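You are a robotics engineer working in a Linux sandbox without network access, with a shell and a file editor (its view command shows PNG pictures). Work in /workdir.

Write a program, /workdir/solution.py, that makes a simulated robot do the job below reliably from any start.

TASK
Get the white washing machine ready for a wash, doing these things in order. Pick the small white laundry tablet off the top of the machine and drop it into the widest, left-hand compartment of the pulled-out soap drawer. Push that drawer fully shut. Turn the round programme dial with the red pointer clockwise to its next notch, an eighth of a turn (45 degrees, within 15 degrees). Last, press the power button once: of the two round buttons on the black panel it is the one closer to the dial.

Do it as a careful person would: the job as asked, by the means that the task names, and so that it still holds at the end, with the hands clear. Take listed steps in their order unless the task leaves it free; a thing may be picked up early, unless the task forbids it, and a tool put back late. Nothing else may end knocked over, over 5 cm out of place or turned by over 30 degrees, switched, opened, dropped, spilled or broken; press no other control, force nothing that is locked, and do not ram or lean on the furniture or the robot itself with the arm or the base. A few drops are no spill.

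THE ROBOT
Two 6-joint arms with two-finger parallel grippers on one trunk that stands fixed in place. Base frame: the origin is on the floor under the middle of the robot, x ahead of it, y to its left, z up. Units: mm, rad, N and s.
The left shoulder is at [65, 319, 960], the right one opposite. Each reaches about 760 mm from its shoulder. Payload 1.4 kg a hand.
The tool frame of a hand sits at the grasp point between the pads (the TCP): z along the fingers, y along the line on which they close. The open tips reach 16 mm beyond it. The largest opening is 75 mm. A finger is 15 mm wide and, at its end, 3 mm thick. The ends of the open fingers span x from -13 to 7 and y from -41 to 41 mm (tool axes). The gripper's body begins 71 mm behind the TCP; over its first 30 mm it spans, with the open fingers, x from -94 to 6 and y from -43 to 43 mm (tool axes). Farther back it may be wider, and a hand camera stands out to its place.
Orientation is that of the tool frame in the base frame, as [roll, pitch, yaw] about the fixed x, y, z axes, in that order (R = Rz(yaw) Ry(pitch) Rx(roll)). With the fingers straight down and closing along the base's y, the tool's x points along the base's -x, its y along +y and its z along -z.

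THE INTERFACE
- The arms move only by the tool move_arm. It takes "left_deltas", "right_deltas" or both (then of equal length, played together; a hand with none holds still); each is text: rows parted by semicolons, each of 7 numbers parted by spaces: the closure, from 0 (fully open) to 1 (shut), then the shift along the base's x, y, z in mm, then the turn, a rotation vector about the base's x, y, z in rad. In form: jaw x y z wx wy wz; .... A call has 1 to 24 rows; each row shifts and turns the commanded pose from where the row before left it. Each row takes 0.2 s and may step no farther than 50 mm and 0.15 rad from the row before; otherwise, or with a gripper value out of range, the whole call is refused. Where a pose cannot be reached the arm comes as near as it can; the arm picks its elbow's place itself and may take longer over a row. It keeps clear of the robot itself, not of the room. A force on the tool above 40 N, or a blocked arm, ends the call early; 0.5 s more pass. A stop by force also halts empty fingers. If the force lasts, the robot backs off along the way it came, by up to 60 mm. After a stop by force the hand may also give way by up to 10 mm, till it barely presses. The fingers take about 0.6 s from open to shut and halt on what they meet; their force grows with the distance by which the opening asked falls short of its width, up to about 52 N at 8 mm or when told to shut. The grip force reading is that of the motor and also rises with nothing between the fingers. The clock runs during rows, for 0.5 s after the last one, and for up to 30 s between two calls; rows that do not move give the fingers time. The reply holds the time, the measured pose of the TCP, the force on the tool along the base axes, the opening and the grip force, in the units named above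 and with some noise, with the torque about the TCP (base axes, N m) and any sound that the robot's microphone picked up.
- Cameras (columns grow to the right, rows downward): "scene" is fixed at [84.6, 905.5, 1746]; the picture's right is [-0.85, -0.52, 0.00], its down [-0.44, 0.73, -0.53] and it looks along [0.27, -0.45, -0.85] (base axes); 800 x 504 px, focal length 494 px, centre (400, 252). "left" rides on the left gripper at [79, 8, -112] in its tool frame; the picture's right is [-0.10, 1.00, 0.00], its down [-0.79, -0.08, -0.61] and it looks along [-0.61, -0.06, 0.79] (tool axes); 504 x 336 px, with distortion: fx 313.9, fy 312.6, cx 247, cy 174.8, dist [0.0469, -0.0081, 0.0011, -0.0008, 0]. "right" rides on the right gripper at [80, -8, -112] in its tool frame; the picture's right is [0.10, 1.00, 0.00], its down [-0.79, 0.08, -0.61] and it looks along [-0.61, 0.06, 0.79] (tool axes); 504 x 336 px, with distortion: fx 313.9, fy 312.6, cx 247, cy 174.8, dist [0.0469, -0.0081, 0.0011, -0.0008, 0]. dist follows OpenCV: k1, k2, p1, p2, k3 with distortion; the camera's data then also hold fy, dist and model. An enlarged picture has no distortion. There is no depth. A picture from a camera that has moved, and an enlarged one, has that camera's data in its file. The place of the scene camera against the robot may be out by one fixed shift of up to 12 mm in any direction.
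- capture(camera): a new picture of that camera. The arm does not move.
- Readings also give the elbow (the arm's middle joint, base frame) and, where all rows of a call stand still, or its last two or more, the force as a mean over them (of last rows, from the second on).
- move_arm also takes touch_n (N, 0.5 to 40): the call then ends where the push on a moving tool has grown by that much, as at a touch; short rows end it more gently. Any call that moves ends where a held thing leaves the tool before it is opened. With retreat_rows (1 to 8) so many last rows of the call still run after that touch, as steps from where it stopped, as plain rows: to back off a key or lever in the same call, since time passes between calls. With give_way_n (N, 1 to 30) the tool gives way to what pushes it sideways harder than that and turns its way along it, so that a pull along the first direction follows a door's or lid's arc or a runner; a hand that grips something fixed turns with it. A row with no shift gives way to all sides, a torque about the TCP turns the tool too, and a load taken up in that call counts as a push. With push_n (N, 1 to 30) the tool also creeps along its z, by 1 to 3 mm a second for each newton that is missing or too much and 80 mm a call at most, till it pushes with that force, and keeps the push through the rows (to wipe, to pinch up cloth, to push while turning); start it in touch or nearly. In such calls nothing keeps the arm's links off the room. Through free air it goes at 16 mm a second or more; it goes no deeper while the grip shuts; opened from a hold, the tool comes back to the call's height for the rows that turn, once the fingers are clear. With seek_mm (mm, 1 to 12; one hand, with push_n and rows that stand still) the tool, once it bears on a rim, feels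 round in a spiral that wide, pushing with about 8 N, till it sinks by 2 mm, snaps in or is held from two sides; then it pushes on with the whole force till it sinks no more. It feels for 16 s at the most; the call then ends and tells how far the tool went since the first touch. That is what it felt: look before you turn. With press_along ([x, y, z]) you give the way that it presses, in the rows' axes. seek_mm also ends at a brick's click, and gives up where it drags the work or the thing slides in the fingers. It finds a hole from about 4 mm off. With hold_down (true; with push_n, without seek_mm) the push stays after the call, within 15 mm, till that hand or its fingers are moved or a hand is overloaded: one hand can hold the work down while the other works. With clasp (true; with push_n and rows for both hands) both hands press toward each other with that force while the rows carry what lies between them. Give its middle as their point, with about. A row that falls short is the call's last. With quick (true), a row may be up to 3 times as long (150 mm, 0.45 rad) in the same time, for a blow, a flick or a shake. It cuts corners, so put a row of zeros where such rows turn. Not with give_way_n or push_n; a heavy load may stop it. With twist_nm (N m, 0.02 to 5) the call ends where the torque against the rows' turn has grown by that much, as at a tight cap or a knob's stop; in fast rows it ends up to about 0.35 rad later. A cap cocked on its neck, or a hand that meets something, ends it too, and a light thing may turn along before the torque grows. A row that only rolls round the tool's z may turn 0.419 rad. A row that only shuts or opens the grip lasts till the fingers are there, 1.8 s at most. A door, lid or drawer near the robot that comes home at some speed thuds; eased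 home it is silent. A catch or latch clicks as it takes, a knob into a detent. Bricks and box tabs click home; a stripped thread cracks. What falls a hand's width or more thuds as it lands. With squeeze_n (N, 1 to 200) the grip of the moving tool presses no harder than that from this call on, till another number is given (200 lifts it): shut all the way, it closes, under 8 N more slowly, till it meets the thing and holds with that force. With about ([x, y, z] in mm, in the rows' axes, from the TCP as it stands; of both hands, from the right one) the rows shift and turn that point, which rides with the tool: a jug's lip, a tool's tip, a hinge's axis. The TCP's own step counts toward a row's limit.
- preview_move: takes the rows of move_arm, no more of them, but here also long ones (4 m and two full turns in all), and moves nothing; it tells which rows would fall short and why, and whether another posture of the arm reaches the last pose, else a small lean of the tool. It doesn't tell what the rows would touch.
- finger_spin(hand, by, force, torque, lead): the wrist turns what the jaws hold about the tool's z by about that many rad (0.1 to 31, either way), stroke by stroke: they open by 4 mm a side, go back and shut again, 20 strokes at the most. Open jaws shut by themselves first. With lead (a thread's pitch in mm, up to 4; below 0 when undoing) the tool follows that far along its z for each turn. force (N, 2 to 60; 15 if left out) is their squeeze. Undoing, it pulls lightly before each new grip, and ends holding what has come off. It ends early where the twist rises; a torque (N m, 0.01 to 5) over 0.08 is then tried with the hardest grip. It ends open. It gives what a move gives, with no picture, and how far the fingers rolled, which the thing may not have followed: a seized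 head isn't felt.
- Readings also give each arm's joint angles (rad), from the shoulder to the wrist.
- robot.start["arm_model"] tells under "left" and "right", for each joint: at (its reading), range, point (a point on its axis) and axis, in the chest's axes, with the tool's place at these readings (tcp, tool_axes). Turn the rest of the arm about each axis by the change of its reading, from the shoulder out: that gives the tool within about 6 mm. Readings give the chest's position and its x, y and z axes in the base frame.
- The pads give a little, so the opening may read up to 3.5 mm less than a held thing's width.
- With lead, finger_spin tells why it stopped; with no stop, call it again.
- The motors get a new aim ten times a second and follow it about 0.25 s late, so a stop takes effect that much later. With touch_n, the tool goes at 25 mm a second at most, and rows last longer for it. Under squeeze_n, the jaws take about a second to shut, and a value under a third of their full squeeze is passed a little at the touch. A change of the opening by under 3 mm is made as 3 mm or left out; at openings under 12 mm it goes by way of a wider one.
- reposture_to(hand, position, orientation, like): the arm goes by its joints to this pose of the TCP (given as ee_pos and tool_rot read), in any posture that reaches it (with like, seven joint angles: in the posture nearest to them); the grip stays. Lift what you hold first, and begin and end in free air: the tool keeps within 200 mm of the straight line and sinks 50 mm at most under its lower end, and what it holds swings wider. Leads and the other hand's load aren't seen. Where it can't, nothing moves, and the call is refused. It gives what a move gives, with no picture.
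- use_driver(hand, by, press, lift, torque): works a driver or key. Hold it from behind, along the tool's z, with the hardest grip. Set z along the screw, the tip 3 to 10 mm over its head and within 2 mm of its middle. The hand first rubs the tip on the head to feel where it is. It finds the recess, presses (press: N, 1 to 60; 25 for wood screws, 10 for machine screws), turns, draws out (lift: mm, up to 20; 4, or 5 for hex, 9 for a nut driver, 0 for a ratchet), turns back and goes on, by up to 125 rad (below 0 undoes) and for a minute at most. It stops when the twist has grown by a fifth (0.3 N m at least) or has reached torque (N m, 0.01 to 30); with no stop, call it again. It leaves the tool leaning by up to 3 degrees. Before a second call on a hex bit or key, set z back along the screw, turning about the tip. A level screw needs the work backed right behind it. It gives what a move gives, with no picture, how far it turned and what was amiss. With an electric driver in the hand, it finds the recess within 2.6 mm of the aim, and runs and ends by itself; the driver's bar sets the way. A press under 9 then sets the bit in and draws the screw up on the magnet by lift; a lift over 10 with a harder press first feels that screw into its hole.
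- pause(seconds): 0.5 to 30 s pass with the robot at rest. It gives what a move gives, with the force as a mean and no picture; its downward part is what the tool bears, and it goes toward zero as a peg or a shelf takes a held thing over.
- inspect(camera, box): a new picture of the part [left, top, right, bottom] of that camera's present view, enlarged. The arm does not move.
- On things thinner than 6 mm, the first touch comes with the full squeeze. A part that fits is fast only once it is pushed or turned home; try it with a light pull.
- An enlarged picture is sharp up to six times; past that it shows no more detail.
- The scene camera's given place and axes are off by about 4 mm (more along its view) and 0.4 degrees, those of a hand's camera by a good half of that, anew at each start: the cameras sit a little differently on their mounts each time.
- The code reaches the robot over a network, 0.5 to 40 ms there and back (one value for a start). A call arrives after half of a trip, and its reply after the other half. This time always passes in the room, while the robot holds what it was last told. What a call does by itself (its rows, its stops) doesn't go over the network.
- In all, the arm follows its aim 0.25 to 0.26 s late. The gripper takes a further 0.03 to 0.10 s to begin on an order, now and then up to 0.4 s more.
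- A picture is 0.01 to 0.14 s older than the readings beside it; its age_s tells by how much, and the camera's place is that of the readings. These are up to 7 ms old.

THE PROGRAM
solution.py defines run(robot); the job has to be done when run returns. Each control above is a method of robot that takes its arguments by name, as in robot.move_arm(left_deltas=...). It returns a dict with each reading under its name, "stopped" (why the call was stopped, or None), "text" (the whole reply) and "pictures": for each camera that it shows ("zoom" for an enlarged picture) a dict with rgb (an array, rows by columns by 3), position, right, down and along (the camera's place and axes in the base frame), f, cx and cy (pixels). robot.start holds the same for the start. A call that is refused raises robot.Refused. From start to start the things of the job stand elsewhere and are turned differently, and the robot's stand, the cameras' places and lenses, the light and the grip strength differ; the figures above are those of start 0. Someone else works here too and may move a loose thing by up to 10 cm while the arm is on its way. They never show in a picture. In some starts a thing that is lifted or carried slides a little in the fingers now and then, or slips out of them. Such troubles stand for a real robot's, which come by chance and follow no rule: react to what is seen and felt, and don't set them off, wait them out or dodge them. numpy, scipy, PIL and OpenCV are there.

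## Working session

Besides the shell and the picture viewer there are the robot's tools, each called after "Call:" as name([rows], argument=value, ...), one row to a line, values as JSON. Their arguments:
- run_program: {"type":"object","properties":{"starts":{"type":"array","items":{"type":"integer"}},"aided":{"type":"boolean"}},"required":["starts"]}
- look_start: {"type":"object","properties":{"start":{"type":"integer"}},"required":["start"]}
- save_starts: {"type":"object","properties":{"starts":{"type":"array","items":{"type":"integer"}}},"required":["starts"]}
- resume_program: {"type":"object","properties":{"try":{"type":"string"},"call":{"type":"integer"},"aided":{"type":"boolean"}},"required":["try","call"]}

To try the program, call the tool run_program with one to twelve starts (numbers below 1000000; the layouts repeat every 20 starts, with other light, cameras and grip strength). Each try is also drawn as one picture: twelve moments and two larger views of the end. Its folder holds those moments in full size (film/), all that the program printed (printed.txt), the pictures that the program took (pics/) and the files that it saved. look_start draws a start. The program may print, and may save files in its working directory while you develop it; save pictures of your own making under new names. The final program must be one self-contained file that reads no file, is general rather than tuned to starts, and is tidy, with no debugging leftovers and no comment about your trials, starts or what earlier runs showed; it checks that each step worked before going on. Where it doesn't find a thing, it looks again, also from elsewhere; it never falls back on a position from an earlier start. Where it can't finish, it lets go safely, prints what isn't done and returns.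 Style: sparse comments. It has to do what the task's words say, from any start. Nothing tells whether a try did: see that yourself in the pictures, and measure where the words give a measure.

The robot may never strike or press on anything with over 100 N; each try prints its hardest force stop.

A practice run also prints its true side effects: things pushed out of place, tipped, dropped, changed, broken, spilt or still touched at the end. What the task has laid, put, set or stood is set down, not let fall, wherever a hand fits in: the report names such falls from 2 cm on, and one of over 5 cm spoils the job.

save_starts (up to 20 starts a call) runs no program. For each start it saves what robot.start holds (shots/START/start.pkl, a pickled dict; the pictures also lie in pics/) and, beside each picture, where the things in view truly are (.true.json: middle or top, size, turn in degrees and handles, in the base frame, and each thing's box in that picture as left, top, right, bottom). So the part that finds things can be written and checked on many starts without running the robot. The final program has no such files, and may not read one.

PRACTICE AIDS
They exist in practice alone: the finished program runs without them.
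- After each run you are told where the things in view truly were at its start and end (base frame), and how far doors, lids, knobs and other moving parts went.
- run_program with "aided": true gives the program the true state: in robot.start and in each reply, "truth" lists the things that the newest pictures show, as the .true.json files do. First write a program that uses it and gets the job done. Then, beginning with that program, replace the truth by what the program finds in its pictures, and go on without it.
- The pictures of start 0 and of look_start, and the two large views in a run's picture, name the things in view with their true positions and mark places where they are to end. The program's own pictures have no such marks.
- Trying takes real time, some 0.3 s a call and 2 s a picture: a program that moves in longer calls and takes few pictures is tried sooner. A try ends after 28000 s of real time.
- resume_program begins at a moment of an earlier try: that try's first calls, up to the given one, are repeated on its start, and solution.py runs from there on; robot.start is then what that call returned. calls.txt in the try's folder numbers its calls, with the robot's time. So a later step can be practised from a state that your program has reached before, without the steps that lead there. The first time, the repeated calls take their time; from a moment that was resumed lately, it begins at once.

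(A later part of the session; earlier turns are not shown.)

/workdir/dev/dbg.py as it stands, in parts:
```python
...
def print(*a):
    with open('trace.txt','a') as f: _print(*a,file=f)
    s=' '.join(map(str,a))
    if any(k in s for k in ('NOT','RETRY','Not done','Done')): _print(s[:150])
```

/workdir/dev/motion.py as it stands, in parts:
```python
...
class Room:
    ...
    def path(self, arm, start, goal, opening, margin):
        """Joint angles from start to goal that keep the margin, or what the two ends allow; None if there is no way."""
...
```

Call:
run_program(starts=[100,101,102,103,104,105,106,107,108,109])

```text
start 100: the program ran to its end; ended at 177 s after 133 calls; force stops 0; side effects: none; picture: runs/022_start100/film.png
truly, at the start (base frame, mm): laundry tablet middle [296.0, 851.0, 858.0], turned 60.0 degrees; washing machine soap drawer inside top [214.0, 687.0, 741.0], turned -45.0 degrees; washing machine soap drawer middle [229.0, 640.0, 770.0], slid to 190.0 (shut 0.0, open 200.0); washing machine program dial middle [426.0, 582.0, 776.0], turned to 0.0 degrees (shut 0.0, open 315.0); washing machine power button middle [541.0, 478.0, 760.0], slid to -0.0 (shut 0.0, open 2.0)
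truly, at the end (base frame, mm): laundry tablet middle [373.0, 849.0, 749.0], turned 46.0 degrees; washing machine soap drawer middle [363.0, 774.0, 770.0], slid to 0.0 (shut 0.0, open 200.0); washing machine program dial middle [426.0, 582.0, 776.0], turned to 45.1 degrees (shut 0.0, open 315.0); washing machine power button middle [541.0, 478.0, 760.0], slid to -0.0 (shut 0.0, open 2.0)
truly, parts that move: washing machine soap drawer slides from 0 (shut) to 200 (open) mm: 190 at the start, -0 to 190 on the way, 0 at the end; washing machine program dial turns from 0 (shut) to 315 (open) degrees: 0 at the start, 0 to 46 on the way, 45.1 at the end; washing machine power button slides from 0 (shut) to 2 (open) mm: -0 at the start, -0 to 0.8 on the way, -0 at the end; washing machine door turns from 0 (shut) to 130 (open) degrees: 0 at the start, 0 to 0 on the way, 0 at the end; washing machine start button slides from 0 (shut) to 2 (open) mm: -0 at the start, -0 to -0 on the way, -0 at the end
Done: tablet in the drawer, drawer shut, dial turned one notch, power button pressed.

start 101: the program ran to its end; ended at 174 s after 121 calls; force stops 1, the hardest at 40 N; side effects: none; picture: runs/022_start101/film.png
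truly, at the start (base frame, mm): laundry tablet middle [746.0, 380.0, 858.0], turned -43.0 degrees; washing machine soap drawer inside top [637.0, 334.0, 741.0], turned -90.0 degrees; washing machine soap drawer middle [614.0, 291.0, 770.0], slid to 190.0 (shut 0.0, open 200.0); washing machine program dial middle [713.0, 110.0, 776.0], turned to 0.0 degrees (shut 0.0, open 315.0); kettle switch middle [722.0, -501.0, 837.0], turned to -0.0 degrees (shut 0.0, open 14.0); electric kettle middle [787.0, -490.0, 931.0], turned -170.0 degrees
truly, at the end (base frame, mm): washing machine soap drawer middle [804.0, 291.0, 770.0], slid to 0.0 (shut 0.0, open 200.0); washing machine program dial middle [713.0, 110.0, 776.0], turned to 44.9 degrees (shut 0.0, open 315.0); washing machine power button middle [721.0, -45.0, 760.0], slid to -0.0 (shut 0.0, open 2.0)
truly, parts that move: washing machine soap drawer slides from 0 (shut) to 200 (open) mm: 190 at the start, -0 to 190 on the way, 0 at the end; washing machine program dial turns from 0 (shut) to 315 (open) degrees: 0 at the start, 0 to 44.9 on the way, 44.9 at the end; kettle switch turns from 0 (shut) to 14 (open) degrees: -0 at the start, -0 to -0 on the way, -0 at the end; washing machine door turns from 0 (shut) to 130 (open) degrees: 0 at the start, 0 to 0 on the way, 0 at the end; washing machine power button slides from 0 (shut) to 2 (open) mm: -0 at the start, -0 to 1.2 on the way, -0 at the end; washing machine start button slides from 0 (shut) to 2 (open) mm: -0 at the start, -0 to -0 on the way, -0 at the end; kettle lid turns from 0 (shut) to 82 (open) degrees: -0 at the start, -0 to -0 on the way, -0 at the end
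Done: tablet in the drawer, drawer shut, dial turned one notch, power button pressed.

start 102: the program ran to its end; ended at 183 s after 141 calls; force stops 0; side effects: none; picture: runs/022_start102/film.png
truly, at the start (base frame, mm): laundry tablet middle [683.0, -308.0, 858.0], turned -42.0 degrees; washing machine soap drawer middle [604.0, -193.0, 770.0], slid to 190.0 (shut 0.0, open 200.0); washing machine program dial middle [546.0, -391.0, 776.0], turned to 0.0 degrees (shut 0.0, open 315.0); fridge freezer door middle [322.0, 418.0, 1238.0], turned to 0.0 degrees (shut 0.0, open 112.0); washing machine start button middle [368.0, -580.0, 760.0], slid to -0.0 (shut 0.0, open 2.0)
truly, at the end (base frame, mm): laundry tablet middle [787.0, -312.0, 749.0], turned -40.0 degrees; washing machine soap drawer inside top [786.0, -313.0, 741.0], turned -135.0 degrees; washing machine soap drawer middle [739.0, -328.0, 770.0], slid to 0.0 (shut 0.0, open 200.0); washing machine program dial middle [546.0, -391.0, 776.0], turned to 44.3 degrees (shut 0.0, open 315.0); washing machine power button middle [443.0, -506.0, 760.0], slid to -0.0 (shut 0.0, open 2.0); fridge freezer door middle [322.0, 418.0, 1238.0], turned to 0.0 degrees (shut 0.0, open 112.0); washing machine start button middle [368.0, -580.0, 760.0], slid to -0.0 (shut 0.0, open 2.0); electric kettle middle [175.0, -868.0, 931.0], turned 145.0 degrees
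truly, parts that move: washing machine soap drawer slides from 0 (shut) to 200 (open) mm: 190 at the start, -0 to 190 on the way, 0 at the end; washing machine program dial turns from 0 (shut) to 315 (open) degrees: 0 at the start, 0 to 44.3 on the way, 44.3 at the end; fridge freezer door turns from 0 (shut) to 112 (open) degrees: 0 at the start, 0 to 0 on the way, 0 at the end; washing machine start button slides from 0 (shut) to 2 (open) mm: -0 at the start, -0 to -0 on the way, -0 at the end; washing machine door turns from 0 (shut) to 130 (open) degrees: 0 at the start, 0 to 0 on the way, 0 at the end; washing machine power button slides from 0 (shut) to 2 (open) mm: -0 at the start, -0 to 1.3 on the way, -0 at the end
Done: tablet in the drawer, drawer shut, dial turned one notch, power button pressed.

start 103: the program ran to its end; ended at 156 s after 118 calls; force stops 0; side effects: none; picture: runs/022_start103/film.png
truly, at the start (base frame, mm): laundry tablet middle [337.0, 770.0, 858.0], turned -54.0 degrees; washing machine soap drawer inside top [214.0, 616.0, 741.0], turned -45.0 degrees; washing machine soap drawer middle [229.0, 569.0, 770.0], slid to 190.0 (shut 0.0, open 200.0); washing machine program dial middle [426.0, 511.0, 776.0], turned to 0.0 degrees (shut 0.0, open 315.0); washing machine power button middle [541.0, 407.0, 760.0], slid to -0.0 (shut 0.0, open 2.0)
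truly, at the end (base frame, mm): washing machine soap drawer middle [363.0, 703.0, 770.0], slid to 0.0 (shut 0.0, open 200.0); washing machine program dial middle [426.0, 511.0, 776.0], turned to 45.5 degrees (shut 0.0, open 315.0); washing machine power button middle [541.0, 407.0, 760.0], slid to -0.0 (shut 0.0, open 2.0)
truly, parts that move: washing machine soap drawer slides from 0 (shut) to 200 (open) mm: 190 at the start, -0 to 190 on the way, 0 at the end; washing machine program dial turns from 0 (shut) to 315 (open) degrees: 0 at the start, 0 to 45.8 on the way, 45.5 at the end; washing machine power button slides from 0 (shut) to 2 (open) mm: -0 at the start, -0 to 1 on the way, -0 at the end; washing machine door turns from 0 (shut) to 130 (open) degrees: 0 at the start, 0 to 0 on the way, 0 at the end; washing machine start button slides from 0 (shut) to 2 (open) mm: -0 at the start, -0 to -0 on the way, -0 at the end
Done: tablet in the drawer, drawer shut, dial turned one notch, power button pressed.

start 104: the program ran to its end; ended at 180 s after 139 calls; force stops 0; side effects: none; picture: runs/022_start104/film.png
truly, at the start (base frame, mm): laundry tablet middle [748.0, -355.0, 858.0], turned 136.0 degrees; washing machine soap drawer middle [569.0, -158.0, 770.0], slid to 190.0 (shut 0.0, open 200.0); washing machine program dial middle [511.0, -355.0, 776.0], turned to 0.0 degrees (shut 0.0, open 315.0); washing machine power button middle [407.0, -471.0, 760.0], slid to -0.0 (shut 0.0, open 2.0); fridge freezer door middle [286.0, 454.0, 1238.0], turned to 0.0 degrees (shut 0.0, open 112.0); washing machine start button middle [333.0, -545.0, 760.0], slid to -0.0 (shut 0.0, open 2.0); round wooden board middle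 [569.0, -554.0, 858.0], turned -105.0 degrees
truly, at the end (base frame, mm): laundry tablet middle [754.0, -280.0, 749.0], turned 140.0 degrees; washing machine soap drawer inside top [751.0, -278.0, 741.0], turned -135.0 degrees; washing machine soap drawer middle [703.0, -292.0, 770.0], slid to -0.0 (shut 0.0, open 200.0); washing machine program dial middle [511.0, -355.0, 776.0], turned to 45.6 degrees (shut 0.0, open 315.0); washing machine power button middle [407.0, -471.0, 760.0], slid to -0.0 (shut 0.0, open 2.0); washing machine start button middle [333.0, -545.0, 760.0], slid to -0.0 (shut 0.0, open 2.0); fridge freezer door middle [286.0, 454.0, 1238.0], turned to 0.0 degrees (shut 0.0, open 112.0); kettle switch middle [85.0, -794.0, 837.0], turned to -0.0 degrees (shut 0.0, open 14.0); electric kettle middle [139.0, -832.0, 931.0], turned 145.0 degrees; round wooden board middle [569.0, -554.0, 858.0], turned -105.0 degrees
truly, parts that move: washing machine soap drawer slides from 0 (shut) to 200 (open) mm: 190 at the start, -0 to 190 on the way, -0 at the end; washing machine program dial turns from 0 (shut) to 315 (open) degrees: 0 at the start, 0 to 45.8 on the way, 45.6 at the end; washing machine power button slides from 0 (shut) to 2 (open) mm: -0 at the start, -0 to 1.5 on the way, -0 at the end; fridge freezer door turns from 0 (shut) to 112 (open) degrees: 0 at the start, 0 to 0 on the way, 0 at the end; washing machine start button slides from 0 (shut) to 2 (open) mm: -0 at the start, -0 to -0 on the way, -0 at the end; washer water lever turns from 0 (shut) to 90 (open) degrees: 0 at the start, 0 to 0 on the way, 0 at the end; washing machine door turns from 0 (shut) to 130 (open) degrees: 0 at the start, 0 to 0 on the way, 0 at the end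; kettle switch turns from 0 (shut) to 14 (open) degrees: -0 at the start, -0 to -0 on the way, -0 at the end
Done: tablet in the drawer, drawer shut, dial turned one notch, power button pressed.

start 105: the program ran to its end; ended at 177 s after 125 calls; force stops 0; side effects: none; picture: runs/022_start105/film.png
truly, at the start (base frame, mm): laundry tablet middle [753.0, 270.0, 858.0], turned 167.0 degrees; washing machine soap drawer inside top [637.0, 334.0, 741.0], turned -90.0 degrees; washing machine soap drawer middle [614.0, 290.0, 770.0], slid to 190.0 (shut 0.0, open 200.0); washing machine program dial middle [713.0, 110.0, 776.0], turned to 0.0 degrees (shut 0.0, open 315.0); washing machine power button middle [721.0, -45.0, 760.0], slid to -0.0 (shut 0.0, open 2.0)
truly, at the end (base frame, mm): washing machine soap drawer inside top [827.0, 334.0, 741.0], turned -90.0 degrees; washing machine soap drawer middle [804.0, 290.0, 770.0], slid to 0.0 (shut 0.0, open 200.0); washing machine program dial middle [713.0, 110.0, 776.0], turned to 44.3 degrees (shut 0.0, open 315.0); washing machine power button middle [721.0, -45.0, 760.0], slid to -0.0 (shut 0.0, open 2.0)
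truly, parts that move: washing machine soap drawer slides from 0 (shut) to 200 (open) mm: 190 at the start, -0 to 190 on the way, 0 at the end; washing machine program dial turns from 0 (shut) to 315 (open) degrees: 0 at the start, 0 to 44.3 on the way, 44.3 at the end; washing machine power button slides from 0 (shut) to 2 (open) mm: -0 at the start, -0 to 1.1 on the way, -0 at the end; washing machine start button slides from 0 (shut) to 2 (open) mm: -0 at the start, -0 to -0 on the way, -0 at the end; washing machine door turns from 0 (shut) to 130 (open) degrees: 0 at the start, 0 to 0 on the way, 0 at the end; kettle switch turns from 0 (shut) to 14 (open) degrees: -0 at the start, -0 to -0 on the way, -0 at the end
Done: tablet in the drawer, drawer shut, dial turned one notch, power button pressed.

start 106: the program ran to its end; ended at 164 s after 118 calls; force stops 0; side effects: none; picture: runs/022_start106/film.png
truly, at the start (base frame, mm): laundry tablet middle [748.0, 442.0, 858.0], turned -13.0 degrees; washing machine soap drawer inside top [537.0, 435.0, 741.0], turned -90.0 degrees; washing machine soap drawer middle [514.0, 391.0, 770.0], slid to 190.0 (shut 0.0, open 200.0); washing machine program dial middle [613.0, 210.0, 776.0], turned to 0.0 degrees (shut 0.0, open 315.0); electric kettle middle [687.0, -390.0, 931.0], turned -170.0 degrees; washing machine start button middle [621.0, -50.0, 760.0], slid to -0.0 (shut 0.0, open 2.0); cooking oil bottle middle [679.0, -606.0, 974.0], turned 178.0 degrees
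truly, at the end (base frame, mm): washing machine soap drawer inside top [727.0, 435.0, 741.0], turned -90.0 degrees; washing machine soap drawer middle [704.0, 391.0, 770.0], slid to 0.0 (shut 0.0, open 200.0); washing machine program dial middle [613.0, 210.0, 776.0], turned to 44.8 degrees (shut 0.0, open 315.0); washing machine power button middle [621.0, 55.0, 760.0], slid to -0.0 (shut 0.0, open 2.0); electric kettle middle [687.0, -390.0, 931.0], turned -170.0 degrees; washing machine start button middle [621.0, -50.0, 760.0], slid to -0.0 (shut 0.0, open 2.0); cooking oil bottle middle [679.0, -606.0, 974.0], turned 178.0 degrees
truly, parts that move: washing machine soap drawer slides from 0 (shut) to 200 (open) mm: 190 at the start, -0 to 190 on the way, 0 at the end; washing machine program dial turns from 0 (shut) to 315 (open) degrees: 0 at the start, 0 to 44.8 on the way, 44.8 at the end; washing machine start button slides from 0 (shut) to 2 (open) mm: -0 at the start, -0 to -0 on the way, -0 at the end; washing machine door turns from 0 (shut) to 130 (open) degrees: 0 at the start, 0 to 0 on the way, 0 at the end; washing machine power button slides from 0 (shut) to 2 (open) mm: -0 at the start, -0 to 1.3 on the way, -0 at the end; kettle lid turns from 0 (shut) to 82 (open) degrees: -0 at the start, -0 to -0 on the way, -0 at the end
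Done: tablet in the drawer, drawer shut, dial turned one notch, power button pressed.

start 107: the program ran to its end; ended at 158 s after 121 calls; force stops 0; side effects: none; picture: runs/022_start107/film.png
truly, at the start (base frame, mm): laundry tablet middle [778.0, 429.0, 858.0], turned -77.0 degrees; washing machine soap drawer inside top [587.0, 384.0, 741.0], turned -90.0 degrees; washing machine soap drawer middle [564.0, 341.0, 770.0], slid to 190.0 (shut 0.0, open 200.0); washing machine program dial middle [663.0, 160.0, 776.0], turned to 0.0 degrees (shut 0.0, open 315.0); washing machine power button middle [671.0, 5.0, 760.0], slid to -0.0 (shut 0.0, open 2.0); kettle switch middle [672.0, -451.0, 837.0], turned to -0.0 degrees (shut 0.0, open 14.0); electric kettle middle [737.0, -440.0, 931.0], turned -170.0 degrees
truly, at the end (base frame, mm): washing machine soap drawer inside top [777.0, 385.0, 741.0], turned -90.0 degrees; washing machine soap drawer middle [754.0, 341.0, 770.0], slid to 0.0 (shut 0.0, open 200.0); washing machine program dial middle [663.0, 160.0, 776.0], turned to 44.5 degrees (shut 0.0, open 315.0); washing machine power button middle [671.0, 5.0, 760.0], slid to -0.0 (shut 0.0, open 2.0); kettle switch middle [672.0, -451.0, 837.0], turned to -0.0 degrees (shut 0.0, open 14.0); washing machine start button middle [671.0, -100.0, 760.0], slid to -0.0 (shut 0.0, open 2.0); electric kettle middle [737.0, -440.0, 931.0], turned -170.0 degrees
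truly, parts that move: washing machine soap drawer slides from 0 (shut) to 200 (open) mm: 190 at the start, -0 to 190 on the way, 0 at the end; washing machine program dial turns from 0 (shut) to 315 (open) degrees: 0 at the start, 0 to 44.5 on the way, 44.5 at the end; washing machine power button slides from 0 (shut) to 2 (open) mm: -0 at the start, -0 to 1.6 on the way, -0 at the end; kettle switch turns from 0 (shut) to 14 (open) degrees: -0 at the start, -0 to -0 on the way, -0 at the end; washing machine start button slides from 0 (shut) to 2 (open) mm: -0 at the start, -0 to -0 on the way, -0 at the end; washer water lever turns from 0 (shut) to 90 (open) degrees: 0 at the start, 0 to 0 on the way, 0 at the end; washing machine door turns from 0 (shut) to 130 (open) degrees: 0 at the start, 0 to 0 on the way, 0 at the end
Done: tablet in the drawer, drawer shut, dial turned one notch, power button pressed.

start 108: the program ran to its end; ended at 152 s after 111 calls; force stops 0; side effects: none; picture: runs/022_start108/film.png
truly, at the start (base frame, mm): laundry tablet middle [691.0, 402.0, 858.0], turned 71.0 degrees; washing machine soap drawer inside top [587.0, 384.0, 741.0], turned -90.0 degrees; washing machine soap drawer middle [564.0, 341.0, 770.0], slid to 190.0 (shut 0.0, open 200.0); washing machine program dial middle [663.0, 160.0, 776.0], turned to 0.0 degrees (shut 0.0, open 315.0); washing machine power button middle [671.0, 5.0, 760.0], slid to -0.0 (shut 0.0, open 2.0); kettle switch middle [672.0, -451.0, 837.0], turned to -0.0 degrees (shut 0.0, open 14.0); electric kettle middle [737.0, -440.0, 931.0], turned -170.0 degrees
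truly, at the end (base frame, mm): washing machine soap drawer inside top [777.0, 385.0, 741.0], turned -90.0 degrees; washing machine soap drawer middle [754.0, 341.0, 770.0], slid to 0.0 (shut 0.0, open 200.0); washing machine program dial middle [663.0, 160.0, 776.0], turned to 45.6 degrees (shut 0.0, open 315.0); washing machine power button middle [671.0, 5.0, 760.0], slid to -0.0 (shut 0.0, open 2.0); kettle switch middle [672.0, -451.0, 837.0], turned to -0.0 degrees (shut 0.0, open 14.0); washing machine start button middle [671.0, -100.0, 760.0], slid to -0.0 (shut 0.0, open 2.0); electric kettle middle [737.0, -440.0, 931.0], turned -170.0 degrees
truly, parts that move: washing machine soap drawer slides from 0 (shut) to 200 (open) mm: 190 at the start, -0 to 190 on the way, 0 at the end; washing machine program dial turns from 0 (shut) to 315 (open) degrees: 0 at the start, 0 to 45.6 on the way, 45.6 at the end; washing machine power button slides from 0 (shut) to 2 (open) mm: -0 at the start, -0 to 0.8 on the way, -0 at the end; kettle switch turns from 0 (shut) to 14 (open) degrees: -0 at the start, -0 to -0 on the way, -0 at the end; washing machine door turns from 0 (shut) to 130 (open) degrees: 0 at the start, 0 to 0 on the way, 0 at the end; washing machine start button slides from 0 (shut) to 2 (open) mm: -0 at the start, -0 to -0 on the way, -0 at the end
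Done: tablet in the drawer, drawer shut, dial turned one notch, power button pressed.

start 109: the program ran to its end; ended at 157 s after 119 calls; force stops 0; side effects: none; picture: runs/022_start109/film.png
truly, at the start (base frame, mm): laundry tablet middle [751.0, 440.0, 858.0], turned -84.0 degrees; washing machine soap drawer inside top [537.0, 435.0, 741.0], turned -90.0 degrees; washing machine soap drawer middle [514.0, 391.0, 770.0], slid to 190.0 (shut 0.0, open 200.0); washing machine program dial middle [613.0, 210.0, 776.0], turned to 0.0 degrees (shut 0.0, open 315.0); washing machine power button middle [621.0, 55.0, 760.0], slid to -0.0 (shut 0.0, open 2.0); electric kettle middle [687.0, -390.0, 931.0], turned -170.0 degrees; washing machine start button middle [621.0, -50.0, 760.0], slid to -0.0 (shut 0.0, open 2.0); cooking oil bottle middle [679.0, -606.0, 974.0], turned 178.0 degrees
truly, at the end (base frame, mm): washing machine soap drawer inside top [727.0, 435.0, 741.0], turned -90.0 degrees; washing machine soap drawer middle [704.0, 391.0, 770.0], slid to 0.0 (shut 0.0, open 200.0); washing machine program dial middle [613.0, 210.0, 776.0], turned to 45.2 degrees (shut 0.0, open 315.0); washing machine power button middle [621.0, 55.0, 760.0], slid to -0.0 (shut 0.0, open 2.0); electric kettle middle [687.0, -390.0, 931.0], turned -170.0 degrees; washing machine start button middle [621.0, -50.0, 760.0], slid to -0.0 (shut 0.0, open 2.0); cooking oil bottle middle [679.0, -606.0, 974.0], turned 178.0 degrees
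truly, parts that move: washing machine soap drawer slides from 0 (shut) to 200 (open) mm: 190 at the start, -0 to 190 on the way, 0 at the end; washing machine program dial turns from 0 (shut) to 315 (open) degrees: 0 at the start, 0 to 45.2 on the way, 45.2 at the end; washing machine power button slides from 0 (shut) to 2 (open) mm: -0 at the start, -0 to 1.1 on the way, -0 at the end; washing machine start button slides from 0 (shut) to 2 (open) mm: -0 at the start, -0 to -0 on the way, -0 at the end; washing machine door turns from 0 (shut) to 130 (open) degrees: 0 at the start, 0 to 0 on the way, 0 at the end; kettle lid turns from 0 (shut) to 82 (open) degrees: -0 at the start, -0 to -0 on the way, -0 at the end
Done: tablet in the drawer, drawer shut, dial turned one notch, power button pressed.
```

```bash
cd /workdir/runs/022_start101; ls . film pics | head -80; head -20 calls.txt; tail -30 calls.txt | cut -c1-220
```

```text
.:
calls.txt
film
film.png
pics
printed.txt
solution.py

film:
00_0s.png
01_17s.png
02_38s.png
03_49s.png
04_64s.png
05_75s.png
06_91s.png
07_102s.png
08_115s.png
09_134s.png
10_163s.png
11_174s.png

pics:
000_left.json
000_left.png
000_right.json
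000_right.png
000_scene.json
000_scene.png
001_zoom.json
001_zoom.png
004_zoom.json
004_zoom.png
006_zoom.json
006_zoom.png
032_zoom.json
032_zoom.png
051_zoom.json
051_zoom.png
054_zoom.json
054_zoom.png
088_zoom.json
088_zoom.png
092_zoom.json
092_zoom.png
094_zoom.json
094_zoom.png
100_zoom.json
100_zoom.png
118_zoom.json
118_zoom.png
122_zoom.json
122_zoom.png
126_zoom.json
126_zoom.png
128_zoom.json
128_zoom.png
142_zoom.json
142_zoom.png
1 2.6 s inspect
2 10.7 s move_arm
3 10.7 s inspect
4 15.1 s move_arm
5 15.1 s inspect
6 17.3 s move_arm
7 18.1 s move_arm
8 18.8 s move_arm
9 19.5 s move_arm
10 20.2 s move_arm
11 21.6 s move_arm
12 26.7 s move_arm
13 27.6 s move_arm
14 28.9 s move_arm
15 30.1 s move_arm
16 30.8 s move_arm
17 31.6 s move_arm
18 32.9 s move_arm
19 33.6 s move_arm
20 34.3 s move_arm
92 116.7 s move_arm
93 117.7 s move_arm
94 118.5 s move_arm
95 121.5 s move_arm
96 122.6 s move_arm
97 125.2 s move_arm
98 126.5 s move_arm
99 126.6 s inspect
100 133.8 s move_arm
101 138.4 s move_arm
102 138.4 s inspect
103 142.4 s move_arm
104 143.7 s move_arm
105 143.8 s inspect
106 145.7 s move_arm
107 145.7 s inspect
108 152.8 s move_arm
109 153.6 s move_arm
110 154.9 s move_arm
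111 155.6 s move_arm
112 156.4 s move_arm
113 157.1 s move_arm
114 157.8 s move_arm
115 158.6 s move_arm
116 159.3 s move_arm
117 160.4 s move_arm
118 162.7 s move_arm
119 162.7 s inspect
120 169.7 s move_arm
121 174.0 s move_arm
```

```bash
cd /workdir/dev; cat > verify.py <<'E'
import sys,glob,cv2,numpy as np,json,os
rows=[]
for d in sorted(glob.glob('/workdir/runs/'+sys.argv[1]+'_start*')):
    z=sorted(glob.glob(d+'/pics/*_zoom.png'))
    n=len(z)
    print(os.path.basename(d),n,[os.path.basename(f)[:3] for f in z])
E
python verify.py 022; cat ../runs/022_start101/pics/054_zoom.json; python - <<'E'
import cv2,glob,numpy as np
z=sorted(glob.glob('/workdir/runs/022_start101/pics/*_zoom.png'))
ims=[cv2.putText(cv2.resize(cv2.imread(f),(336,224)),f[-12:-9],(5,20),0,.7,(0,255,255),2) for f in z]
while len(ims)%4: ims.append(ims[0]*0)
cv2.imwrite('/tmp/a.png',np.vstack([np.hstack(ims[i:i+4]) for i in range(0,len(ims),4)]))
E
```

```text
022_start100 16 ['001', '004', '006', '025', '052', '075', '078', '112', '115', '117', '123', '136', '138', '141', '143', '157']
022_start101 15 ['001', '004', '006', '032', '051', '054', '088', '092', '094', '100', '118', '122', '126', '128', '142']
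022_start102 16 ['001', '005', '009', '016', '046', '063', '067', '110', '112', '115', '121', '141', '145', '147', '149', '165']
022_start103 16 ['001', '004', '006', '012', '031', '049', '052', '091', '094', '098', '103', '116', '119', '121', '123', '138']
022_start104 16 ['001', '004', '007', '018', '047', '065', '068', '114', '116', '119', '125', '139', '142', '144', '150', '162']
022_start105 15 ['001', '004', '006', '038', '057', '060', '097', '102', '105', '111', '124', '129', '132', '134', '147']
022_start106 15 ['001', '004', '007', '033', '051', '055', '090', '092', '095', '101', '114', '117', '119', '121', '138']
022_start107 15 ['001', '004', '006', '039', '057', '060', '091', '094', '099', '106', '121', '124', '126', '128', '141']
022_start108 16 ['001', '004', '006', '012', '029', '046', '050', '085', '088', '090', '097', '110', '113', '115', '117', '131']
022_start109 15 ['001', '004', '009', '034', '052', '055', '093', '096', '098', '104', '117', '120', '122', '124', '139']
{"position": [350.7, 304.3, 773.8], "right": [0.0511, 0.9951, 0.0849], "down": [-0.2555, -0.0691, 0.9643], "along": [0.9655, -0.0709, 0.2507], "f": 312.5, "cx": 246.9, "cy": 172.6, "age_s": 0.052}
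```

View /tmp/a.png

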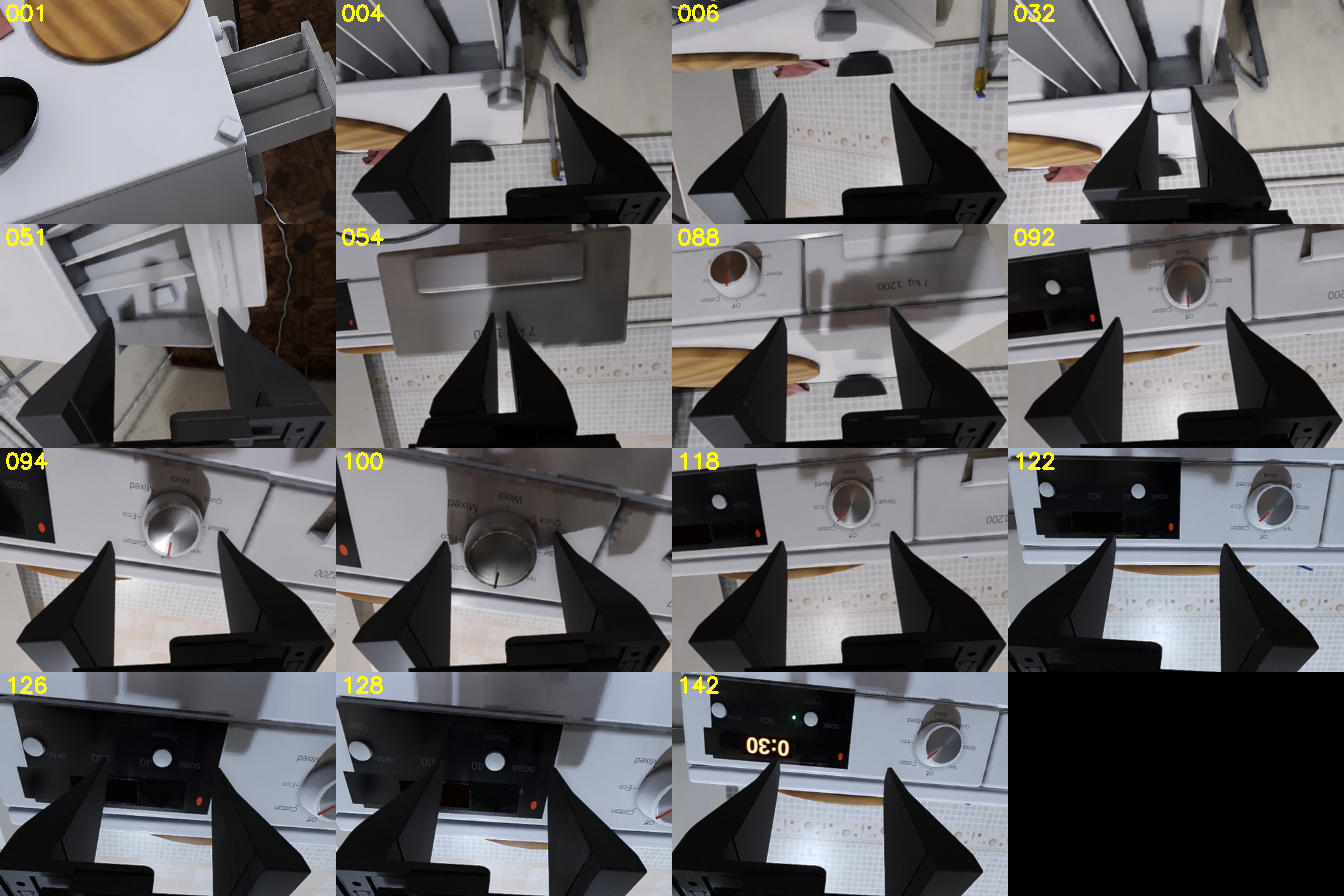

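```bash
cd /workdir/dev; cat > verify.py <<'E'
import sys,glob,cv2,numpy as np,json,os
ims=[]
for d in sorted(glob.glob('/workdir/runs/'+sys.argv[1]+'_start*')):
    z=sorted(glob.glob(d+'/pics/*_zoom.png'))
    print(os.path.basename(d),len(z),end='; ')
    for f in (z[-11],z[-1]):
        im=cv2.imread(f); im=(255*(im/255.)**.8).astype(np.uint8)[:240,50:450]
        ims.append(cv2.putText(np.ascontiguousarray(im),d.split('start')[-1]+' '+f[-12:-9],(5,20),0,.7,(0,255,255),2))
while len(ims)%4: ims.append(ims[0]*0)
cv2.imwrite('/tmp/a.png',np.vstack([np.hstack(ims[i:i+4]) for i in range(0,len(ims),4)]))
E
python verify.py 022
```

```text
022_start100 16; 022_start101 15; 022_start102 16; 022_start103 16; 022_start104 16; 022_start105 15; 022_start106 15; 022_start107 15; 022_start108 16; 022_start109 15; 
```

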